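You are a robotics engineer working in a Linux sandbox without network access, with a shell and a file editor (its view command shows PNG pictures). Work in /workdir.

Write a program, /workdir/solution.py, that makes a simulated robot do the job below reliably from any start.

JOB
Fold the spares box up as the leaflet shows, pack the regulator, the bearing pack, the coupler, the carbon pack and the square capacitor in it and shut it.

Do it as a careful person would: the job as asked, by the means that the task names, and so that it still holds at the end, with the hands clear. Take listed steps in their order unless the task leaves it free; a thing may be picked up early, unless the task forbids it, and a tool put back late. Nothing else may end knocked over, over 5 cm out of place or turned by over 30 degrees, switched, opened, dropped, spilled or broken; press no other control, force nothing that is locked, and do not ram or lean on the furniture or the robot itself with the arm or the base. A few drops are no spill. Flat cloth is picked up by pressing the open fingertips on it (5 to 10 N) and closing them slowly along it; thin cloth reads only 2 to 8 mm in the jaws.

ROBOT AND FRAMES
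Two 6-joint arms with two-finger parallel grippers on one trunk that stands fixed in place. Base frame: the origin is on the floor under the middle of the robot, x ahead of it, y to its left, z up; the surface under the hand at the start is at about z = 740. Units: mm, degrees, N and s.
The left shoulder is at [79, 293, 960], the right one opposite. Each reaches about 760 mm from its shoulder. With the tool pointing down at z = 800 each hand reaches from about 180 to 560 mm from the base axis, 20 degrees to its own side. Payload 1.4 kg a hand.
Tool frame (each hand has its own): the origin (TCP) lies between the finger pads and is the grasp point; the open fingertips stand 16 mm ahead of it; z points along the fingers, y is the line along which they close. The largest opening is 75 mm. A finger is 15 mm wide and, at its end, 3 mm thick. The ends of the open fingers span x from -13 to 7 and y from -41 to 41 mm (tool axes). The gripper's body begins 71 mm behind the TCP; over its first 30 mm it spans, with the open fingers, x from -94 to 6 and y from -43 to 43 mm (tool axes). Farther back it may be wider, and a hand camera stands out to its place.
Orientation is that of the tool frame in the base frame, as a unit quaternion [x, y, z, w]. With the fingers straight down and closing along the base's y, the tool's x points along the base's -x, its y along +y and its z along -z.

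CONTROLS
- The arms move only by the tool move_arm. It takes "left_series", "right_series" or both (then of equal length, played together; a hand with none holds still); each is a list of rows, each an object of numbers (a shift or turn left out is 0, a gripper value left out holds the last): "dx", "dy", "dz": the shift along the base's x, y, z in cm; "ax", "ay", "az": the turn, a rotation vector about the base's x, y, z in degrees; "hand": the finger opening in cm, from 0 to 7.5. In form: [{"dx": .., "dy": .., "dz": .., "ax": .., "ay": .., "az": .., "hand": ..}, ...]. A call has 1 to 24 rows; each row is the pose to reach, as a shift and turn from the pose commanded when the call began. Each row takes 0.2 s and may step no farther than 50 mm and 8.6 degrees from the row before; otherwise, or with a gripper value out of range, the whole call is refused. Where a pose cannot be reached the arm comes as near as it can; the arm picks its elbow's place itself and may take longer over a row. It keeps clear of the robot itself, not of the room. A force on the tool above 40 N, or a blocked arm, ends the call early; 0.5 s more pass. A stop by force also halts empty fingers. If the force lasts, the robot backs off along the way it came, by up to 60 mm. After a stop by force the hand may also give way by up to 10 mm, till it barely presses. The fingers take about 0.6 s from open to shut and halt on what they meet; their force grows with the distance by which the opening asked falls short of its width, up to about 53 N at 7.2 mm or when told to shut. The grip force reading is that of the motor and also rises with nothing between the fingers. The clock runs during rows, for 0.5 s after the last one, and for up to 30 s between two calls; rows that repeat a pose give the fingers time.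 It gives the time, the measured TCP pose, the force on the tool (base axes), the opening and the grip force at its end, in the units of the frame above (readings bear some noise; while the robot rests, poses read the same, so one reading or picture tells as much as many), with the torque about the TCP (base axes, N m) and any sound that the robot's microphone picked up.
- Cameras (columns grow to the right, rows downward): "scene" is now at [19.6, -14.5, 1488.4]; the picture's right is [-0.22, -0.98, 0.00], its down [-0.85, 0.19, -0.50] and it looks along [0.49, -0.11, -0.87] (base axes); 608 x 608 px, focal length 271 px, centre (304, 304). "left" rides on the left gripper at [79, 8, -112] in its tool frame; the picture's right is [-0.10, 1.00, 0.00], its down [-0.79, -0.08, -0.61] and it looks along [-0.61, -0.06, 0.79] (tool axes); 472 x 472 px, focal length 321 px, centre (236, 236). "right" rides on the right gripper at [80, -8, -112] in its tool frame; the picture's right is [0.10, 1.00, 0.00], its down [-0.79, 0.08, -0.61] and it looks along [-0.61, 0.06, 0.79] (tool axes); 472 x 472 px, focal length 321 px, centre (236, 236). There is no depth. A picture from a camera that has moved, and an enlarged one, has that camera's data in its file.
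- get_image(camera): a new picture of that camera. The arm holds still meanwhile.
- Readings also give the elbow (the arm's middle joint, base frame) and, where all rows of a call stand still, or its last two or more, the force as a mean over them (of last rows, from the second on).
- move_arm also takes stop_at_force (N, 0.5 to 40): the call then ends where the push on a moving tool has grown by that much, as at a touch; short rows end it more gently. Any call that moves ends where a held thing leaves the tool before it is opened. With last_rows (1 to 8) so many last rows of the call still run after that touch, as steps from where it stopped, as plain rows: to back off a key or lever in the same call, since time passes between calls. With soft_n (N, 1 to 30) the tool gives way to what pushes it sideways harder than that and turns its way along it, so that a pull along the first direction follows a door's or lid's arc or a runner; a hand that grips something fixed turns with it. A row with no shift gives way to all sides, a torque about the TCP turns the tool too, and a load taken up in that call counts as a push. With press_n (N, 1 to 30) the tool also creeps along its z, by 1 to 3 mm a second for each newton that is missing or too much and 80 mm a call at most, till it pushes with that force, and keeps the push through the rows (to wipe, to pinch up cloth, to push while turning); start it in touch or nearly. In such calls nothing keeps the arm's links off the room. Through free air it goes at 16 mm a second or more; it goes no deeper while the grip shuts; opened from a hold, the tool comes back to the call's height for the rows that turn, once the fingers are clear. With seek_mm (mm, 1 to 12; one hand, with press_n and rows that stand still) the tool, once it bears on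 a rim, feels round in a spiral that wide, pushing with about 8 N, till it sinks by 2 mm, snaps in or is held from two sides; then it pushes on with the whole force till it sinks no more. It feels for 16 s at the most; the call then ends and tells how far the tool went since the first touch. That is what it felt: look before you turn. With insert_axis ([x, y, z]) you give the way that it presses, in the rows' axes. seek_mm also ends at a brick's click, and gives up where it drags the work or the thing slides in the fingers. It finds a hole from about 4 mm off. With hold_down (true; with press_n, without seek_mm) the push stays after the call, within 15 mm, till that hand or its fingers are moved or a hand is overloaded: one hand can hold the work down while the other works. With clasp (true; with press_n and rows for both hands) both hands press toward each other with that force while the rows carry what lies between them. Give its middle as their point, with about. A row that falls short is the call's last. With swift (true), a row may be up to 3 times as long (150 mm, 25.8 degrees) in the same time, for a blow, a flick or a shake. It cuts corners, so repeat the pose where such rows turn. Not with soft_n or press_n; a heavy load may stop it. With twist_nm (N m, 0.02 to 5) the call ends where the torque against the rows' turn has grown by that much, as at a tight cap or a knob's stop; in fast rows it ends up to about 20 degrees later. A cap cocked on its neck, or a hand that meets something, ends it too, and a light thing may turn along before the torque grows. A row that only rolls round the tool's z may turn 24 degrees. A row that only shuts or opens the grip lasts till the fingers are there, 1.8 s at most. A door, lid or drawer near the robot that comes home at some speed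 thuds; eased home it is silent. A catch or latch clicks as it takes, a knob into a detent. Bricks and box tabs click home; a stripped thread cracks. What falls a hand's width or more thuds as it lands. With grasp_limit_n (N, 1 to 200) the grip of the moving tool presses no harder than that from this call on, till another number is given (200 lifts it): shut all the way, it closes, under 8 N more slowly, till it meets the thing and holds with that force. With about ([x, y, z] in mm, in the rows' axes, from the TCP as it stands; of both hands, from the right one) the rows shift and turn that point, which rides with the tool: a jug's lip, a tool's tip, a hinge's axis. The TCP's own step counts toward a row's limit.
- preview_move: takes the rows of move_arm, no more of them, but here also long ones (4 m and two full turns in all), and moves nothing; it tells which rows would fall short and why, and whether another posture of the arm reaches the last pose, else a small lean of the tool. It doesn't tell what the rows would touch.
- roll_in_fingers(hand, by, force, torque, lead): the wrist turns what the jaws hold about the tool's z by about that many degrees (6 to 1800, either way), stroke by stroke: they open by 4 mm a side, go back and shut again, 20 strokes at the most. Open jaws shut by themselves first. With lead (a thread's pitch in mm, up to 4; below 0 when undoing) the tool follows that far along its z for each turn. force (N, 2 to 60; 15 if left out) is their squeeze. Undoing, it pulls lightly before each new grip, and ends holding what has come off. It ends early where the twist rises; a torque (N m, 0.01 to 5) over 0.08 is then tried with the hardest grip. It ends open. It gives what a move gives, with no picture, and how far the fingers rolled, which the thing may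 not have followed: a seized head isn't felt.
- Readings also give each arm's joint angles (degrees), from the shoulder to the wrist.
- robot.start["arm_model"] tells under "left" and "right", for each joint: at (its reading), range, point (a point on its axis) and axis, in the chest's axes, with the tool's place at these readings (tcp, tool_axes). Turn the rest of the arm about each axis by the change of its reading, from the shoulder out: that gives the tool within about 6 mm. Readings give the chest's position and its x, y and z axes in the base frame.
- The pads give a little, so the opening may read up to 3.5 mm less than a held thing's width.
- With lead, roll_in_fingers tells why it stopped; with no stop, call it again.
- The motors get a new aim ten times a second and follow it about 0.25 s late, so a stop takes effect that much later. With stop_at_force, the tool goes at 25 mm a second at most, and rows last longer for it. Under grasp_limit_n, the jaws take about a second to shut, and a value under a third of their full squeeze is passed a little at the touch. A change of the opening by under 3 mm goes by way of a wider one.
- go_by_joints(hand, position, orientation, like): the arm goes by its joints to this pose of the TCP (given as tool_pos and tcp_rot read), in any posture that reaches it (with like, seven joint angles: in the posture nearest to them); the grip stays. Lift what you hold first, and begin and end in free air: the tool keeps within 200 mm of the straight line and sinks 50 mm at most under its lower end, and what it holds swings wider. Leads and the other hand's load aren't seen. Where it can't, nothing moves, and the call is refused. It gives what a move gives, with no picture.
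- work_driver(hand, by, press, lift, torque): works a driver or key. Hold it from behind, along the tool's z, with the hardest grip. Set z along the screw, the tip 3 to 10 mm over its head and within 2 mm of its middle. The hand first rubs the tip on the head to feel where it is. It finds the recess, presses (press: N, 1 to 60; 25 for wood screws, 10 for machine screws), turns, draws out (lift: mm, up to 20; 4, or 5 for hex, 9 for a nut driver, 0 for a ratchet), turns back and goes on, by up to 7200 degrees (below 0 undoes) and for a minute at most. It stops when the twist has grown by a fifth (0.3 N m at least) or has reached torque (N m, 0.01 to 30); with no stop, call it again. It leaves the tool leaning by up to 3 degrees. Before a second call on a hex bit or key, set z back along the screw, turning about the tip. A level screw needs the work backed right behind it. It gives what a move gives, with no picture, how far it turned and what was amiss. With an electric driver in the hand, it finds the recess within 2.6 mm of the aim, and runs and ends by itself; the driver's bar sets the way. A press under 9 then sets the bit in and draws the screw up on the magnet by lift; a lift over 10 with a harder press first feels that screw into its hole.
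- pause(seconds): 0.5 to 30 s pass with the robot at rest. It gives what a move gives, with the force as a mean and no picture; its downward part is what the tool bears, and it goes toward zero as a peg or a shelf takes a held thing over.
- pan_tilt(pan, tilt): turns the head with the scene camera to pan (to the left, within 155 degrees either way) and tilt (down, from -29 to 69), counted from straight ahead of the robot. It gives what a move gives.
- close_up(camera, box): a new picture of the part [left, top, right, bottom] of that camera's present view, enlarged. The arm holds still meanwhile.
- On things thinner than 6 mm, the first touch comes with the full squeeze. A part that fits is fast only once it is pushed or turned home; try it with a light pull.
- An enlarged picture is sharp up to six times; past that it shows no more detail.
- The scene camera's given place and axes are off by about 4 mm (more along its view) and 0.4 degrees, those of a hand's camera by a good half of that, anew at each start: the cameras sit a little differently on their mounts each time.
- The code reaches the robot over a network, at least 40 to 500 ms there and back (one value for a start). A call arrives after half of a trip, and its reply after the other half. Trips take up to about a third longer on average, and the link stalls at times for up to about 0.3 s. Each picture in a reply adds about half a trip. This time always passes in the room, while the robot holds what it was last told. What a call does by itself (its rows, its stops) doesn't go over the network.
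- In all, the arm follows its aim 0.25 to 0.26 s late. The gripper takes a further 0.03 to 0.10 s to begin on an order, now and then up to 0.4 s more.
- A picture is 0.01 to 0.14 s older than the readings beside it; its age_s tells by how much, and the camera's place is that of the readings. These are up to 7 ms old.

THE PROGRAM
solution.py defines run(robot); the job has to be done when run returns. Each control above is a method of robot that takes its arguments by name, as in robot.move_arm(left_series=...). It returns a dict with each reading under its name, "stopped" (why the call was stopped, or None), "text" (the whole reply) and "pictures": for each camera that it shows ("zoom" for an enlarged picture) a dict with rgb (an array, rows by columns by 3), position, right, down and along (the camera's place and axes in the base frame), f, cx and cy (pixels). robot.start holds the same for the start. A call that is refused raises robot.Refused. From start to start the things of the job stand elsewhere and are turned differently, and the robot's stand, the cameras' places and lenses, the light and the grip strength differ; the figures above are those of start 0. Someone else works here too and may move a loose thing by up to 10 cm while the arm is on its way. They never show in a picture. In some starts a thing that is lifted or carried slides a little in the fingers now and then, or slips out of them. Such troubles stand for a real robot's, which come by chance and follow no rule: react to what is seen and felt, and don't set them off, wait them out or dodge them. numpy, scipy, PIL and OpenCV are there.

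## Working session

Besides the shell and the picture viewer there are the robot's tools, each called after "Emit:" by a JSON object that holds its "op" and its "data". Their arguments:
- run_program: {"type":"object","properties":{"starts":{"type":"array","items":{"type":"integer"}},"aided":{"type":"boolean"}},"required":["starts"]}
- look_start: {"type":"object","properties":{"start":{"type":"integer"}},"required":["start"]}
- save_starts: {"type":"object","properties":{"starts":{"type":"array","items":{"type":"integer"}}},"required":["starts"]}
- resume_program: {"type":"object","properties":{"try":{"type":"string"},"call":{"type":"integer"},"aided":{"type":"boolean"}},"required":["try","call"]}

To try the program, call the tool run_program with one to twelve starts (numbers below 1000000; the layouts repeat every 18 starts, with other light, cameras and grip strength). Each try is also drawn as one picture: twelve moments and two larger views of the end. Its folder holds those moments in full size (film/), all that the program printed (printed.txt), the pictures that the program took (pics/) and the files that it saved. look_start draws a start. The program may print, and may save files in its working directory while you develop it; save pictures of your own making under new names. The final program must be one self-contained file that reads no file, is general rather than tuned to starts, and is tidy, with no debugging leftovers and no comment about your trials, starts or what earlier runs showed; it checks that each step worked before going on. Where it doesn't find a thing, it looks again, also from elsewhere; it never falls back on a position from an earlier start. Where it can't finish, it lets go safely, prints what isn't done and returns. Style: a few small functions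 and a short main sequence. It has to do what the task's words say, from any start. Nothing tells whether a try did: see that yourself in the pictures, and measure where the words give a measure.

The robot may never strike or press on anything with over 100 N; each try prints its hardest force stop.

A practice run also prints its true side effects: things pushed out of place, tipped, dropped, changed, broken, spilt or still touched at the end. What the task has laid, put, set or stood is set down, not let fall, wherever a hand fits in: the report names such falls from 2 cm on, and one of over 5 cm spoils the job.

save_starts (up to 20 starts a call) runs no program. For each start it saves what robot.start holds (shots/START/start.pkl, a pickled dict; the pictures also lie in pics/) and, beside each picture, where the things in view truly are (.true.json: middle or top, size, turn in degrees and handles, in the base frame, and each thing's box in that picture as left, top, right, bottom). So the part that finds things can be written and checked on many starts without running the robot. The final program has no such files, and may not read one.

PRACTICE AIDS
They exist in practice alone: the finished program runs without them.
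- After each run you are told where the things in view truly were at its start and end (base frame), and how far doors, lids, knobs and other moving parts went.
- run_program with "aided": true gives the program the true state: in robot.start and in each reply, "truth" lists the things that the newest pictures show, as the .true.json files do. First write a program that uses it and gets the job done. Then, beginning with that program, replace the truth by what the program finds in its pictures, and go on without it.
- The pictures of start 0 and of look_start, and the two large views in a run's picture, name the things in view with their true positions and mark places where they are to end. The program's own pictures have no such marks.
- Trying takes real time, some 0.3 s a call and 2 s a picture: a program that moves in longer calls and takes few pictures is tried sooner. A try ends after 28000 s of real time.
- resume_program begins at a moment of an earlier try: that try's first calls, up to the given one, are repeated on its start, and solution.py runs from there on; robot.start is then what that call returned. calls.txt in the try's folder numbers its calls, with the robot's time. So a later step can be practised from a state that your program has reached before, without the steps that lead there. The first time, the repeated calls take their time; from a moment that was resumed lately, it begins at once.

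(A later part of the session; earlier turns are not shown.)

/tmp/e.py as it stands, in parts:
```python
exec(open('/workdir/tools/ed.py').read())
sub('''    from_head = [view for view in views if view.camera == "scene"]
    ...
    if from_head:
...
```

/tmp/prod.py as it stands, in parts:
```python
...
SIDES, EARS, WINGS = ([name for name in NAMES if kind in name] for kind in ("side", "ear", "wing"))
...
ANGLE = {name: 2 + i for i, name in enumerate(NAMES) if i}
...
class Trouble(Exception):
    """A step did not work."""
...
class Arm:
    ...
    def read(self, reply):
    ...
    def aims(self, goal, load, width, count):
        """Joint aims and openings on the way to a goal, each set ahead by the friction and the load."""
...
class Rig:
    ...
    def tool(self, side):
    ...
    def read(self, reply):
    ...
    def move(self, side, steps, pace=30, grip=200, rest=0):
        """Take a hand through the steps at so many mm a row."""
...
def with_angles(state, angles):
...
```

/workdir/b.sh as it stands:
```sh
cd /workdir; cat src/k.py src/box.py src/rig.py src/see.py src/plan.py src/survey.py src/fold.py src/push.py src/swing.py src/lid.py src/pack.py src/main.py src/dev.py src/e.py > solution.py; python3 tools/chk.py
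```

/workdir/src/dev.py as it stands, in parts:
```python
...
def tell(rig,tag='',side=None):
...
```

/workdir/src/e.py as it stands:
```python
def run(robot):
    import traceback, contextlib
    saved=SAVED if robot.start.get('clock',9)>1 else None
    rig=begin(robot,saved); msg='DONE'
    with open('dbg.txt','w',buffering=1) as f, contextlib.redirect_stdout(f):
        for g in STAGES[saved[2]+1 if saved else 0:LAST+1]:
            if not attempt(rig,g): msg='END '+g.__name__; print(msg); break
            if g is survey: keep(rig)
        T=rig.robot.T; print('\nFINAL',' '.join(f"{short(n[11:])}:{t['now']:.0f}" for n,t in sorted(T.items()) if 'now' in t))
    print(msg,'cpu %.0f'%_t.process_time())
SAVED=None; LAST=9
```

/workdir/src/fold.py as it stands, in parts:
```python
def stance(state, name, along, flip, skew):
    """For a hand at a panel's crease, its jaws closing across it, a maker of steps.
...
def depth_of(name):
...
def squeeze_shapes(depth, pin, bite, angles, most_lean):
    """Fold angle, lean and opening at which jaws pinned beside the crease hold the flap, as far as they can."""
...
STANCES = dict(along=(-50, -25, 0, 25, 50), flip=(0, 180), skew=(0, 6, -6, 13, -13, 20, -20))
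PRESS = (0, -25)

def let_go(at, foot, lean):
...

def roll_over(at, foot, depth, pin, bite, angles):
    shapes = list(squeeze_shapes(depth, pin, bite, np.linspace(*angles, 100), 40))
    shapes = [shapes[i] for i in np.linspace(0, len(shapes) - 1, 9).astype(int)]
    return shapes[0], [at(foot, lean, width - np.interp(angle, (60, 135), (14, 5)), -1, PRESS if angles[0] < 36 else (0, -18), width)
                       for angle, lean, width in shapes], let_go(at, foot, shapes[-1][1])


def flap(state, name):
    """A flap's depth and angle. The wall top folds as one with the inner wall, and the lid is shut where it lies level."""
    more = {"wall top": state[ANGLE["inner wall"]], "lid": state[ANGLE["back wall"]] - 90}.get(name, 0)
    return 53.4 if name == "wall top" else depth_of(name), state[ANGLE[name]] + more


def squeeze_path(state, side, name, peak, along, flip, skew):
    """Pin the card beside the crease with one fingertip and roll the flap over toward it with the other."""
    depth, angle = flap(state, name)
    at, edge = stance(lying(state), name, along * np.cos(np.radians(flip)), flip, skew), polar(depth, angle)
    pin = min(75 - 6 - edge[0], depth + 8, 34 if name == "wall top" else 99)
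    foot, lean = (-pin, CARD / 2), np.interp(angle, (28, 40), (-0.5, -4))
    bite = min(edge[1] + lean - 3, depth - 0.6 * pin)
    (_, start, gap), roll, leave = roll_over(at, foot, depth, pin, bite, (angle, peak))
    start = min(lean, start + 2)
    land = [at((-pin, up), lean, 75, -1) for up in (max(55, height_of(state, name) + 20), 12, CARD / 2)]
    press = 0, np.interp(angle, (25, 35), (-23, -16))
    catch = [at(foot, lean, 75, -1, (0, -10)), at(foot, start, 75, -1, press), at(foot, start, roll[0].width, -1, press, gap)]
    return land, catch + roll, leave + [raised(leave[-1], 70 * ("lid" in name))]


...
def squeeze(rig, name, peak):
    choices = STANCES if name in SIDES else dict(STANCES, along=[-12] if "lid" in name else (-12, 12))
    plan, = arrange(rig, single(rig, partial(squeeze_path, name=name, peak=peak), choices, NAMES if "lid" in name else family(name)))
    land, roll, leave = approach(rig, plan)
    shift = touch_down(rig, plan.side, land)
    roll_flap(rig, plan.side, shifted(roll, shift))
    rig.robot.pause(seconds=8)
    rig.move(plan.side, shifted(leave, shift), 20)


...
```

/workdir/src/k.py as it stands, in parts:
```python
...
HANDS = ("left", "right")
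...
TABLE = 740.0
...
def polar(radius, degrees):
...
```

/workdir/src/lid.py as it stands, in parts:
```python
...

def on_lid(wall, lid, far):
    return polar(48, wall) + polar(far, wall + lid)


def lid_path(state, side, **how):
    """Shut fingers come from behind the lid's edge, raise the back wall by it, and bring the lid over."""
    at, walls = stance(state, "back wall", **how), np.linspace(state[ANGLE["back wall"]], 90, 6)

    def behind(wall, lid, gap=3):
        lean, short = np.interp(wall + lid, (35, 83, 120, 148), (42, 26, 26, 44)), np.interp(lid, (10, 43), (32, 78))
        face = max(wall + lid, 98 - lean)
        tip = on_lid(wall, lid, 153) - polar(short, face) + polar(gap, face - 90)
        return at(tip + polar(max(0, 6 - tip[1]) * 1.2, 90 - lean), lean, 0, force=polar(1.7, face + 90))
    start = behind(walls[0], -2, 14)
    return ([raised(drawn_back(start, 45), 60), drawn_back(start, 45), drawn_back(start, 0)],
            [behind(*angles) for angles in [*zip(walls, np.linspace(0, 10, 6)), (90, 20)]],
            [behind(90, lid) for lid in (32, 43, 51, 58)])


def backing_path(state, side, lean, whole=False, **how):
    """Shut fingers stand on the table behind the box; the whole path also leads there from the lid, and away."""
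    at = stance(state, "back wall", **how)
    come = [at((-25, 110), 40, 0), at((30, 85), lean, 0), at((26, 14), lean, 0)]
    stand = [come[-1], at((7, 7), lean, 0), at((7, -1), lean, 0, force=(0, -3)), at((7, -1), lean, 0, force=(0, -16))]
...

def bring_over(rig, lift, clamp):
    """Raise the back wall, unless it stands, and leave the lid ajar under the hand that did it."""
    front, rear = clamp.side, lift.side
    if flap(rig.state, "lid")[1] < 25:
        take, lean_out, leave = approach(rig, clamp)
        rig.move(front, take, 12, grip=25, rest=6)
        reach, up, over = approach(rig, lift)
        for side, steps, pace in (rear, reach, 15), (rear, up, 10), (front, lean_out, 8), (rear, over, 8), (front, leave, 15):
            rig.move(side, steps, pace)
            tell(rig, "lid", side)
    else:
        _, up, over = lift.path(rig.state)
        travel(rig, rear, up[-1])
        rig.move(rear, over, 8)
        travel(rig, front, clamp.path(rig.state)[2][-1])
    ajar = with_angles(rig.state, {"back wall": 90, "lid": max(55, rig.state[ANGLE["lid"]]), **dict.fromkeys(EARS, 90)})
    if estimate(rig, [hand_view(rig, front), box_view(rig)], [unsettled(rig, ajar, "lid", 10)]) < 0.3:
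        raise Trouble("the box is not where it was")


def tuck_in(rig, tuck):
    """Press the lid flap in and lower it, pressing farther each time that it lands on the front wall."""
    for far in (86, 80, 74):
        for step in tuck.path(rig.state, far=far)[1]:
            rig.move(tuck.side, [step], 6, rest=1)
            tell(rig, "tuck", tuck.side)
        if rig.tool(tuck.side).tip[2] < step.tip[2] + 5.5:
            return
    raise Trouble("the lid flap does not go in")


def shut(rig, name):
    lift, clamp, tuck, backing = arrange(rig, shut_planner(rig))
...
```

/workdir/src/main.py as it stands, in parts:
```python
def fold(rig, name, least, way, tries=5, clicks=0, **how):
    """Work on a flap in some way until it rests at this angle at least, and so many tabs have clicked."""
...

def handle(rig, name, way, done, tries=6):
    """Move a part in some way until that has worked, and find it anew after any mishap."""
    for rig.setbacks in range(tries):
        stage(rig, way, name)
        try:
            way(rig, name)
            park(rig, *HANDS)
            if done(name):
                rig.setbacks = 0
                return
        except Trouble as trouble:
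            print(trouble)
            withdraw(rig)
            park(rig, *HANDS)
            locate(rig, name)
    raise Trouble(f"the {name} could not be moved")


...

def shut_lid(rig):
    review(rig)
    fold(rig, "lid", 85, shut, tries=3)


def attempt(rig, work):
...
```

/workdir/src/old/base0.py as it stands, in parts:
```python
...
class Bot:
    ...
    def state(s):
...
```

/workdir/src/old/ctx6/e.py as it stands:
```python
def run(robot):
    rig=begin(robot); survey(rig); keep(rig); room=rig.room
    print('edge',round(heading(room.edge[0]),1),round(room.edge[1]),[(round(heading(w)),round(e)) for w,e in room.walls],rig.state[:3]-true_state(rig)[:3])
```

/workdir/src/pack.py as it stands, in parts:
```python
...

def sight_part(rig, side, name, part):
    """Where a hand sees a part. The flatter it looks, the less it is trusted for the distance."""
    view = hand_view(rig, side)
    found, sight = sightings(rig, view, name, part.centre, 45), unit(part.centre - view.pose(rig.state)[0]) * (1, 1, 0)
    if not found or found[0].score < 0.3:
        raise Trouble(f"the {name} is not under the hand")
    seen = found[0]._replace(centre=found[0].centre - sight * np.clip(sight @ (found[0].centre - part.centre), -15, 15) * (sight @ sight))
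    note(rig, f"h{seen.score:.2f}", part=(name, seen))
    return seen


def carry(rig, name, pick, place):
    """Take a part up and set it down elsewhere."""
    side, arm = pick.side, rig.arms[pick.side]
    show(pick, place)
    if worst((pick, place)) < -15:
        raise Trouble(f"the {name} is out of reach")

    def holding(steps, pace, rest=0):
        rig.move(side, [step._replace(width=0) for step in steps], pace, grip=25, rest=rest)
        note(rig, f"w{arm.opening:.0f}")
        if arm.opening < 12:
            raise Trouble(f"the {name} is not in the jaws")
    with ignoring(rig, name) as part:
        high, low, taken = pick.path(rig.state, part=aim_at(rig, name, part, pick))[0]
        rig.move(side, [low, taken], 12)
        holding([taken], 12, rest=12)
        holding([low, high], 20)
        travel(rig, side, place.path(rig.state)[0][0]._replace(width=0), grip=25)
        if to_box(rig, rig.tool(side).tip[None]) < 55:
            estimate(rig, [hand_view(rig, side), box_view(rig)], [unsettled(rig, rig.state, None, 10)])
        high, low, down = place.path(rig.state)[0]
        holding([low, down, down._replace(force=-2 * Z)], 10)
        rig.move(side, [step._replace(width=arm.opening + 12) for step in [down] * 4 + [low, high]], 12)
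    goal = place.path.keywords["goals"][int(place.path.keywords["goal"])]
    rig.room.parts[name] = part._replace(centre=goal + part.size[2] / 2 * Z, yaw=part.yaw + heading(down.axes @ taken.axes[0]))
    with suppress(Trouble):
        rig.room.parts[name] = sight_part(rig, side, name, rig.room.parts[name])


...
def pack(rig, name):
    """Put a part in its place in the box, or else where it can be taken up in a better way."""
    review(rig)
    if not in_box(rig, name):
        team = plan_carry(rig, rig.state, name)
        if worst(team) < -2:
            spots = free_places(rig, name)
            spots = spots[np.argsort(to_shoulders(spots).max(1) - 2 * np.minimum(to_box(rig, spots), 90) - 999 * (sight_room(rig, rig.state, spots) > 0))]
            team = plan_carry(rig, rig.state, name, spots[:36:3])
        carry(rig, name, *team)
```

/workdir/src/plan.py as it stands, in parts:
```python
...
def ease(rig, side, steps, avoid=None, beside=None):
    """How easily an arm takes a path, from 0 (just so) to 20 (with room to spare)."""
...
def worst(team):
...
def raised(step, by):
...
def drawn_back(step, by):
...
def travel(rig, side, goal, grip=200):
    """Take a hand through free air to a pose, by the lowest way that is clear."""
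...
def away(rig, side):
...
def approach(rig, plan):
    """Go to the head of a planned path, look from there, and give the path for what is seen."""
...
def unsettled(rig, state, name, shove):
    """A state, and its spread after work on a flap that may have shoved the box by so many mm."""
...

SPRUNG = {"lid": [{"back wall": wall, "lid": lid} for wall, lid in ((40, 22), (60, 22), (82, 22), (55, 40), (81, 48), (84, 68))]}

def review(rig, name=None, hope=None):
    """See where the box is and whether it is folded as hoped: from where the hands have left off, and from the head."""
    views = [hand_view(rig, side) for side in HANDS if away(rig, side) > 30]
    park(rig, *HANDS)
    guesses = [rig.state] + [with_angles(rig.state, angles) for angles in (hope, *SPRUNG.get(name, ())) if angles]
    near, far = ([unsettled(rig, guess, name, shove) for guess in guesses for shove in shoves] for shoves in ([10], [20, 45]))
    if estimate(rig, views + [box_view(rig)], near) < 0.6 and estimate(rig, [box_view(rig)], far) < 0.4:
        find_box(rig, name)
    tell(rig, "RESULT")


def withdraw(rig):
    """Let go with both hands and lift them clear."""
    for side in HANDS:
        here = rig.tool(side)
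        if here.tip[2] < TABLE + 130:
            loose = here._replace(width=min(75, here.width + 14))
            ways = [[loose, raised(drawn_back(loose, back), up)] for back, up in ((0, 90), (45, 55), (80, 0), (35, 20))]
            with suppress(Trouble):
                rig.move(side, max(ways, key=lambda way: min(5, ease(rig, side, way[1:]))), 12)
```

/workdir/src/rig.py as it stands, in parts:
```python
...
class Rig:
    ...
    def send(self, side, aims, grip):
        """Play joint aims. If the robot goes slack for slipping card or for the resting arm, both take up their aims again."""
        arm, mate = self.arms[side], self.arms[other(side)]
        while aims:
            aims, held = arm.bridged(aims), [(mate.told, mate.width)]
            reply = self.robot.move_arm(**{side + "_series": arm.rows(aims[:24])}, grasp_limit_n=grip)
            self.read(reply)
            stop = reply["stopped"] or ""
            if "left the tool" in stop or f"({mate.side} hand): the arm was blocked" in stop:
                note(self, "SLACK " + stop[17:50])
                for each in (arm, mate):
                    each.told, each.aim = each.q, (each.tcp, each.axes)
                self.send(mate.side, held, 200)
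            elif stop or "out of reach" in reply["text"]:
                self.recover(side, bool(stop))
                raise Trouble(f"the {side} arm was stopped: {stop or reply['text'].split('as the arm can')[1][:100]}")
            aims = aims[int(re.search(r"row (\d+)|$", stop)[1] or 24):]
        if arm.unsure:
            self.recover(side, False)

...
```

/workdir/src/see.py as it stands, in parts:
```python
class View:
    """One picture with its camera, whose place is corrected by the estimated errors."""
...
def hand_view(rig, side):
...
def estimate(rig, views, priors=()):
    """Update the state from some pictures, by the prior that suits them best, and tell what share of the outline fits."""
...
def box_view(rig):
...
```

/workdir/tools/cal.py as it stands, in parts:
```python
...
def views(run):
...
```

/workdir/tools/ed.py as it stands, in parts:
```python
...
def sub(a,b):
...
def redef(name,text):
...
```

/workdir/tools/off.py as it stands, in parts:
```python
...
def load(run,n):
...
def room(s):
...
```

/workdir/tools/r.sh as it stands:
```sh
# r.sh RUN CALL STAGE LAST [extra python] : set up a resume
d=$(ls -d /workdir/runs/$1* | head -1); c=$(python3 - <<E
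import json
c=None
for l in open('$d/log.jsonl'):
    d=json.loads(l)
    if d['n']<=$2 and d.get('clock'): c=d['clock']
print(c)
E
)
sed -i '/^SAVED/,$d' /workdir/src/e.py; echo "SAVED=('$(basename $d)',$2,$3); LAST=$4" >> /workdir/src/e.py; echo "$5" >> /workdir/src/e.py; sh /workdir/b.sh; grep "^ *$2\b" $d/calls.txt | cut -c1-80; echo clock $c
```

```bash
cd /workdir && export OMP_NUM_THREADS=1; python3 - <<'E'
exec(open('/workdir/tools/ed.py').read())
sub('''        """Play joint aims. If the robot goes slack for slipping card or for the resting arm, both take up their aims again."""''',
    '''        """Play joint aims. If the robot halts for slipping card, a tap on the table or the resting arm, both take up their aims again."""''')
sub('''            if "left the tool" in stop or f"({mate.side} hand): the arm was blocked" in stop:''',
'''            tapped = f"({side} hand): the force" in stop and self.tool(side).tip[2] < TABLE + 16
            if tapped or "left the tool" in stop or f"({mate.side} hand): the arm was blocked" in stop:''')
sub("loose = here._replace(width=min(75, here.width + 14))","loose = here._replace(width=75 if here.width > 6 else 18)")
sub("ways = [[loose, raised(drawn_back(loose, back), up)] for back, up in ((0, 90), (45, 55), (80, 0), (35, 20))]",
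    "ways = [raised(drawn_back(loose, back), up) for back, up in ((0, 90), (45, 55), (80, 0), (35, 20))]")
sub("rig.move(side, max(ways, key=lambda way: min(5, ease(rig, side, way[1:]))), 12)",
    "rig.move(side, [loose] * 4 + [max(ways, key=lambda way: min(5, ease(rig, side, [way])))], 12)")
redef('tuck_in','''def tuck_in(rig, tuck):
    """Press the lid flap in and lower it, pressing farther each time that it lands on the front wall and holds the hand up."""
    for far in (86, 80, 74):
        lags = []
        for step in tuck.path(rig.state, far=far)[1]:
            rig.move(tuck.side, [step], 6, rest=1)
            lags.append(rig.tool(tuck.side).tip[2] - step.tip[2])
            tell(rig, "tuck", tuck.side)
        if lags[-1] < lags[-2] + 5.5:
            return
    raise Trouble("the lid flap does not go in")
''')
redef('shut_lid','''def shut_lid(rig):
    for doubted in (None, "lid"):
        review(rig, doubted)
        fold(rig, "lid", 85, shut, tries=3)
''')
redef('flap','''def flap(state, name):
    """A flap's depth and angle. The wall top folds as one with the inner wall, and the lid is shut where it lies level."""
    if name == "wall top":
        return 53.4, state[ANGLE[name]] + state[ANGLE["inner wall"]]
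    return depth_of(name), min(state[ANGLE[name]], 95) + state[ANGLE["back wall"]] - 90 if name == "lid" else state[ANGLE[name]]
''')
redef('roll_over','''def roll_over(at, foot, depth, bite, angles, press):
    shapes = list(squeeze_shapes(depth, -foot[0], bite, np.linspace(*angles, 100), 40))
    shapes = [shapes[i] for i in np.linspace(0, len(shapes) - 1, 9).astype(int)]
    return shapes[0], [at(foot, lean, width - np.interp(angle, (60, 135), (14, 5)), -1, press, width)
                       for angle, lean, width in shapes], let_go(at, foot, shapes[-1][1])
''')
sub("roll_over(at, foot, depth, pin, bite, (angle, peak))","roll_over(at, foot, depth, bite, (angle, peak), PRESS if edge[0] > 34.5 else (0, -18))")
sub("press = 0, np.interp(angle, (25, 35), (-23, -16))","press = 0, np.interp(edge[0], (34, 38), (-16, -23))")
sub('''    choices = STANCES if name in SIDES else dict(STANCES, along=[-12] if "lid" in name else (-12, 12))''',
'''    choices = STANCES if name in SIDES else LID_STANCES if "lid" in name else dict(STANCES, along=(-12, 12))''')
sub('''PRESS = (0, -25)''','''LID_STANCES = dict(STANCES, along=[-12], skew=(0, 6, 13, -13, 20, -20))
PRESS = (0, -25)''')
sub("        if worst(team) < -2:\n            spots = free_places","        if worst(team) < -2 - 1.5 * rig.setbacks:\n            spots = free_places")
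sub("def handle(rig, name, way, done, tries=6):","def handle(rig, name, way, done, tries=8):")
sub("def sight_part(rig, side, name, part):","def sight_part(rig, side, name, part, least=0.3):")
sub("found[0].score < 0.3:","found[0].score < least:")
sub("sight_part(rig, side, name, rig.room.parts[name])","sight_part(rig, side, name, rig.room.parts[name], least=0.45)")
E
sh b.sh; grep -h "passed its" runs/093_start47/log.jsonl | python3 -c "import sys,json; print(json.loads(sys.stdin.readline())['stopped'])"
cat > /tmp/t.py <<'E'
# head-only final check on recorded final views
exec(open('/workdir/tools/off.py').read())
sys.path.insert(0,'/workdir/tools'); from w import views
for run,ns in (('093_start53',(914,962)),('091_start22',(957,)),('091_start29',(951,)),('091_start33',(1271,)),('091_start27',(1024,1066)),('093_start37',(924,956)),('093_start38',(1009,)),('093_start39',(936,)),('093_start40',(912,)),('093_start48',(893,))):
    f=open(f'/workdir/runs/{run}/marks.pkl','rb'); M=[]
    try:
        while 1: M.append(pickle.load(f)[0])
    except EOFError: pass
    L={}
    for l in open(f'/workdir/runs/{run}/log.jsonl'):
        if any(f'"n": {n},' in l for n in ns): d=json.loads(l); L[d['n']]=d
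    for V in views(run):
        if V['n'] in ns:
            rig=load(run,max(m for m in M if m<V['n'])); rig.state=V['state']; rig.spread=V['spread']
            v=View(rig,V['camera'],dict(V['pic'],rgb=cv2.imdecode(V['pic']['rgb'],1)))
            out=[]
            for first in ({'back wall':89,'lid':93,'lid flap':80},{'back wall':65,'lid':116}):
                rig.state=with_angles(V['state'],first); rig.spread=V['spread']
                G=[rig.state]+[with_angles(rig.state,a) for a in SPRUNG['lid']]
                k=estimate(rig,[v],[unsettled(rig,g,'lid',10) for g in G]); out.append(f"k{k:.2f} bw{rig.state[ANGLE['back wall']]:.0f} l{rig.state[ANGLE['lid']]:.0f} -> {flap(rig.state,'lid')[1]:.0f}")
            print(run,V['n'],out,'true',[V['truth'].get('spares box '+n,{}).get('now') for n in('back wall','lid')])
E
python3 /tmp/t.py
```

```text
stopped in row 2 (left hand): the force on the tool passed its limit at 40 N (the readings are from after the stop); the commanded pose is now the measured one
093_start53 914 ['k0.89 bw49 l45 -> 5', 'k0.83 bw50 l45 -> 4'] true [None, 43.8]
093_start53 962 ['k0.94 bw50 l46 -> 6', 'k0.94 bw50 l46 -> 6'] true [None, 45.3]
091_start22 957 ['k0.95 bw49 l45 -> 4', 'k0.95 bw48 l45 -> 4'] true [None, 45.4]
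091_start29 951 ['k0.98 bw49 l54 -> 14', 'k0.98 bw50 l54 -> 14'] true [None, None]
091_start33 1271 ['k0.97 bw50 l54 -> 13', 'k0.97 bw50 l54 -> 13'] true [None, 52.8]
091_start27 1024 ['k0.93 bw87 l86 -> 84', 'k0.93 bw87 l86 -> 84'] true [None, None]
091_start27 1066 ['k0.97 bw87 l93 -> 90', 'k0.96 bw87 l91 -> 88'] true [None, None]
093_start37 924 ['k0.94 bw49 l37 -> -4', 'k0.93 bw50 l37 -> -4'] true [None, 36.5]
093_start37 956 ['k0.94 bw88 l92 -> 90', 'k0.95 bw88 l93 -> 91'] true [None, None]
093_start38 1009 ['k0.89 bw82 l95 -> 87', 'k0.97 bw87 l93 -> 90'] true [None, None]
093_start39 936 ['k0.97 bw88 l93 -> 91', 'k0.98 bw88 l93 -> 91'] true [None, None]
093_start40 912 ['k0.96 bw90 l91 -> 90', 'k0.96 bw90 l91 -> 90'] true [None, None]
093_start48 893 ['k0.96 bw87 l93 -> 90', 'k0.96 bw87 l93 -> 90'] true [None, None]
```

```bash
cd /workdir && export OMP_NUM_THREADS=1; python3 - <<'E'
exec(open('/workdir/tools/ed.py').read())
redef('lid_path','''def lid_path(state, side, **how):
    """Shut fingers come from behind the lid, raise the back wall by it, and bring it over. A bent lid is pushed at its foot."""
    at, walls, bend = stance(state, "back wall", **how), np.linspace(state[ANGLE["back wall"]], 90, 6), min(50, state[ANGLE["lid"]])

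    def behind(wall, lid, short, gap=3):
        lean = np.interp(wall + lid, (35, 83, 120, 148), (42, 26, 26, 44))
        face = max(wall + lid, 98 - lean)
        tip = polar(48, wall) + polar(153, wall + lid) - polar(short, face) + polar(gap, face - 90)
        push = polar(np.interp(short, (78, 130), (1.7, 4)), face + 90)
        return at(tip + polar(max(0, 6 - tip[1]) * 1.2, 90 - lean), lean, 0, force=push)
    if bend > BENT:
        up, over = [(wall, bend + 3, 130) for wall in walls], [(90, 54, 110), (90, 58, 78)]
    else:
        up = [(wall, 2 * i, 32) for i, wall in enumerate(walls)] + [(90, 20, 46)]
        over = [(90, 32, 63), (90, 43, 78), (90, 51, 78), (90, 58, 78)]
    start = behind(*np.add(up[0], (0, -2, 0)), gap=14)
    return ([raised(drawn_back(start, 45), 60), drawn_back(start, 45), drawn_back(start, 0)],
            [behind(*pose) for pose in up], [behind(*pose) for pose in over])
''')
sub('''def on_lid(wall, lid, far):
    return polar(48, wall) + polar(far, wall + lid)
''','''BENT = 25
''')
redef('bring_over','''def bring_over(rig, lift, clamp):
    """Raise the back wall, unless it stands, and leave the lid ajar under the hand that did it."""
    front, rear = clamp.side, lift.side
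    if rig.state[ANGLE["back wall"]] < 75:
        take, lean_out, leave = approach(rig, clamp)
        rig.move(front, take, 12, grip=25, rest=6)
        reach, up, over = approach(rig, lift)
        raising = [(rear, up, 10), (front, lean_out, 8)][::-1 if rig.state[ANGLE["lid"]] > BENT else 1]
        for side, steps, pace in (rear, reach, 15), *raising, (rear, over, 8), (front, leave, 15):
            rig.move(side, steps, pace)
            tell(rig, "lid", side)
    else:
        on_lid = lift.path(rig.state)[2][-1]
        travel(rig, rear, raised(on_lid, 70))
        rig.move(rear, [on_lid], 8)
        travel(rig, front, clamp.path(rig.state)[2][-1])
    ajar = with_angles(rig.state, {"back wall": 90, "lid": max(55, rig.state[ANGLE["lid"]]), **dict.fromkeys(EARS, 90)})
    if estimate(rig, [hand_view(rig, front), box_view(rig)], [unsettled(rig, ajar, "lid", 10)]) < 0.3:
        raise Trouble("the box is not where it was")
''')
sub('''((40, 22), (60, 22), (82, 22), (55, 40), (81, 48), (84, 68))''','''((40, 22), (60, 22), (50, 38), (50, 52), (82, 45), (84, 68))''')
sub('''    views = [hand_view(rig, side) for side in HANDS if away(rig, side) > 30]''','''    views = [hand_view(rig, side) for side in HANDS if away(rig, side) > 30 and name != "lid"]''')
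redef('shut_lid','''def shut_lid(rig):
    review(rig)
    fold(rig, "lid", 85, shut, tries=3)
''')
E
sh tools/r.sh 093_start53 914 7 9; python3 tools/dry.py 17 2>&1 | tail -2 | cut -c1-200
```

```text
914 2221.8 s close_up
clock 2221.6
## 17 END TypeError("<lambda>() got an unexpected keyword argument 'least'") [('clear_away', 1820), ('carry', 1782)]
cpu 1 sim 22
```

```bash
cd /workdir; cat tools/dry.py; wc src/*.py
```

```text
# kinematic dry run: dry.py layout...
exec(open('/workdir/tools/off.py').read())
import traceback
class Fake:
    n=0; fresh={}
    def pause(s,**k): pass
def send(s,side,aims,grip):
    a=s.arms[side]; q=np.array([q for q,w in aims]); s.rows+=len(aims)+3
    a.q=a.expected=a.told=a.goal; a.opening=max(a.width,30 if grip==25 and len(s.room.parts)<5 else 0); a.grip=10
Rig.send=send
def mv(s,side,steps,*a,**k):
    q,sl,w,_=postures(side,steps); f=freedom(s,side,q,w,None,standing(s,other(side))).min()
    if f<-6 or sl.min()<0: print(f'!!{sys._getframe(1).f_code.co_name} {side[0]} free{f:.0f} slack{sl.min():.0f}',end=' ')
    _move(s,side,steps,*a,**k)
Rig.move=mv
unsettled=estimate=hand_view=box_view=look_over=tell=note=mark=after_carry=locate=lambda *a,**k:99
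sight_part=lambda rig,side,name,part:part
def stage(rig,way,name):
    way=getattr(way,'func',way)
    if way.__name__!='clear_away': rig.way=way.__name__
    rig.tag=f'{way.__name__[:5]}:{short(name)}'
def show(*ps):
  if worst(ps)<3 or 'tilt' in getattr(ps[0].path,'keywords',()): rig.slid=0; print(rig.tag,''.join(f"{p.side[0]}{p.score:.0f}" for p in ps if p.side)+(f"@{ps[0].path.keywords['lean']}{[int(ps[0].path.keywords.get(k,0)) for k in ('twist','tilt','short')] if 'tilt' in ps[0].path.keywords and ps[0].score<15 else ''}" if ps[0].path and 'turn' in ps[0].path.keywords else ''),end=' ',flush=True)
def withdraw(rig): rig.failed=1
def travel_lid(rig): rig.state=with_angles(rig.state,{'back wall':90,'lid':58})
def review(rig,name=None,hope=None):
    if not name and sys._getframe(1).f_code.co_name!='slide': return
    names=[name] if name else []
    park(rig,*HANDS)
    if not names: rig.slid=1; print(f'>{rig.state[2]:.0f}',end=''); return
    if rig.failed: raise SystemError('stuck')
    rig.clicks+=2*(rig.way=='roll_wall'); n=names[0]; rig.way={'raise_side':'peel' if rig.state[ANGLE[n]]<5 else 'squeeze'}.get(rig.way,rig.way); a=rig.state[ANGLE[n]]
    rig.state=with_angles(rig.state,dict(peel={n:13},push_ear={n:88},bow={n:20},raise_wall={n:40},roll_wall={'front wall':90,'wall top':85,'inner wall':95},grab={n:43},shut={n:92,'back wall':90},snap={n:69,'front wall':15},squeeze= {n:70} if n=='lid flap' else {n:50 if a<30 else 92 if "wing" in n else 84})[rig.way])
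for s in map(int,sys.argv[1:]):
    rig=room(s); rig.robot=Fake(); rig.rows=rig.failed=rig.slid=0; rig.way=''; t=time.time(); print('##',s,end=' '); park(rig,*HANDS)
    try:
        for f in STAGES[2:]: rig.tag=rig.way=f.__name__; f(rig)
    except Exception as e: print('END',repr(e),[(f.name,f.lineno) for f in traceback.extract_tb(e.__traceback__)][-2:])
    print(f'cpu {time.time()-t:.0f} sim {rig.rows/5:.0f}',flush=True)
   104    783   5063 src/box.py
    76    425   5701 src/dev.py
    12     52    606 src/e.py
   192   1320   9338 src/fold.py
    81    438   3053 src/k.py
   126    846   6540 src/lid.py
   123    450   3989 src/main.py
   185   1176   9634 src/pack.py
   180   1065   8278 src/plan.py
    89    570   4222 src/push.py
   180   1002   8507 src/rig.py
   232   1737  13124 src/see.py
   244   1740  13382 src/survey.py
   242   1520  11369 src/swing.py
  2066  13124 102806 total
```

```bash
cd /workdir; sed -i 's/sight_part=lambda rig,side,name,part:part/sight_part=lambda rig,side,name,part,least=0:part/' tools/dry.py; sed -i '/^SAVED/,$d' src/e.py; echo "SAVED=None; LAST=9" >> src/e.py; sh b.sh; OMP_NUM_THREADS=1 timeout 550 python3 tools/dry.py 17 2>&1 | tail -5 | cut -c1-1500
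```

```text
## 17 clear:bp l20l20@22 clear:c r20r20@30 >145>125>75>45>25>25>35>55>105>85>95>105>45pack:r r7r10@55[-8, 20, 10] >15cpu 90 sim 1447
```

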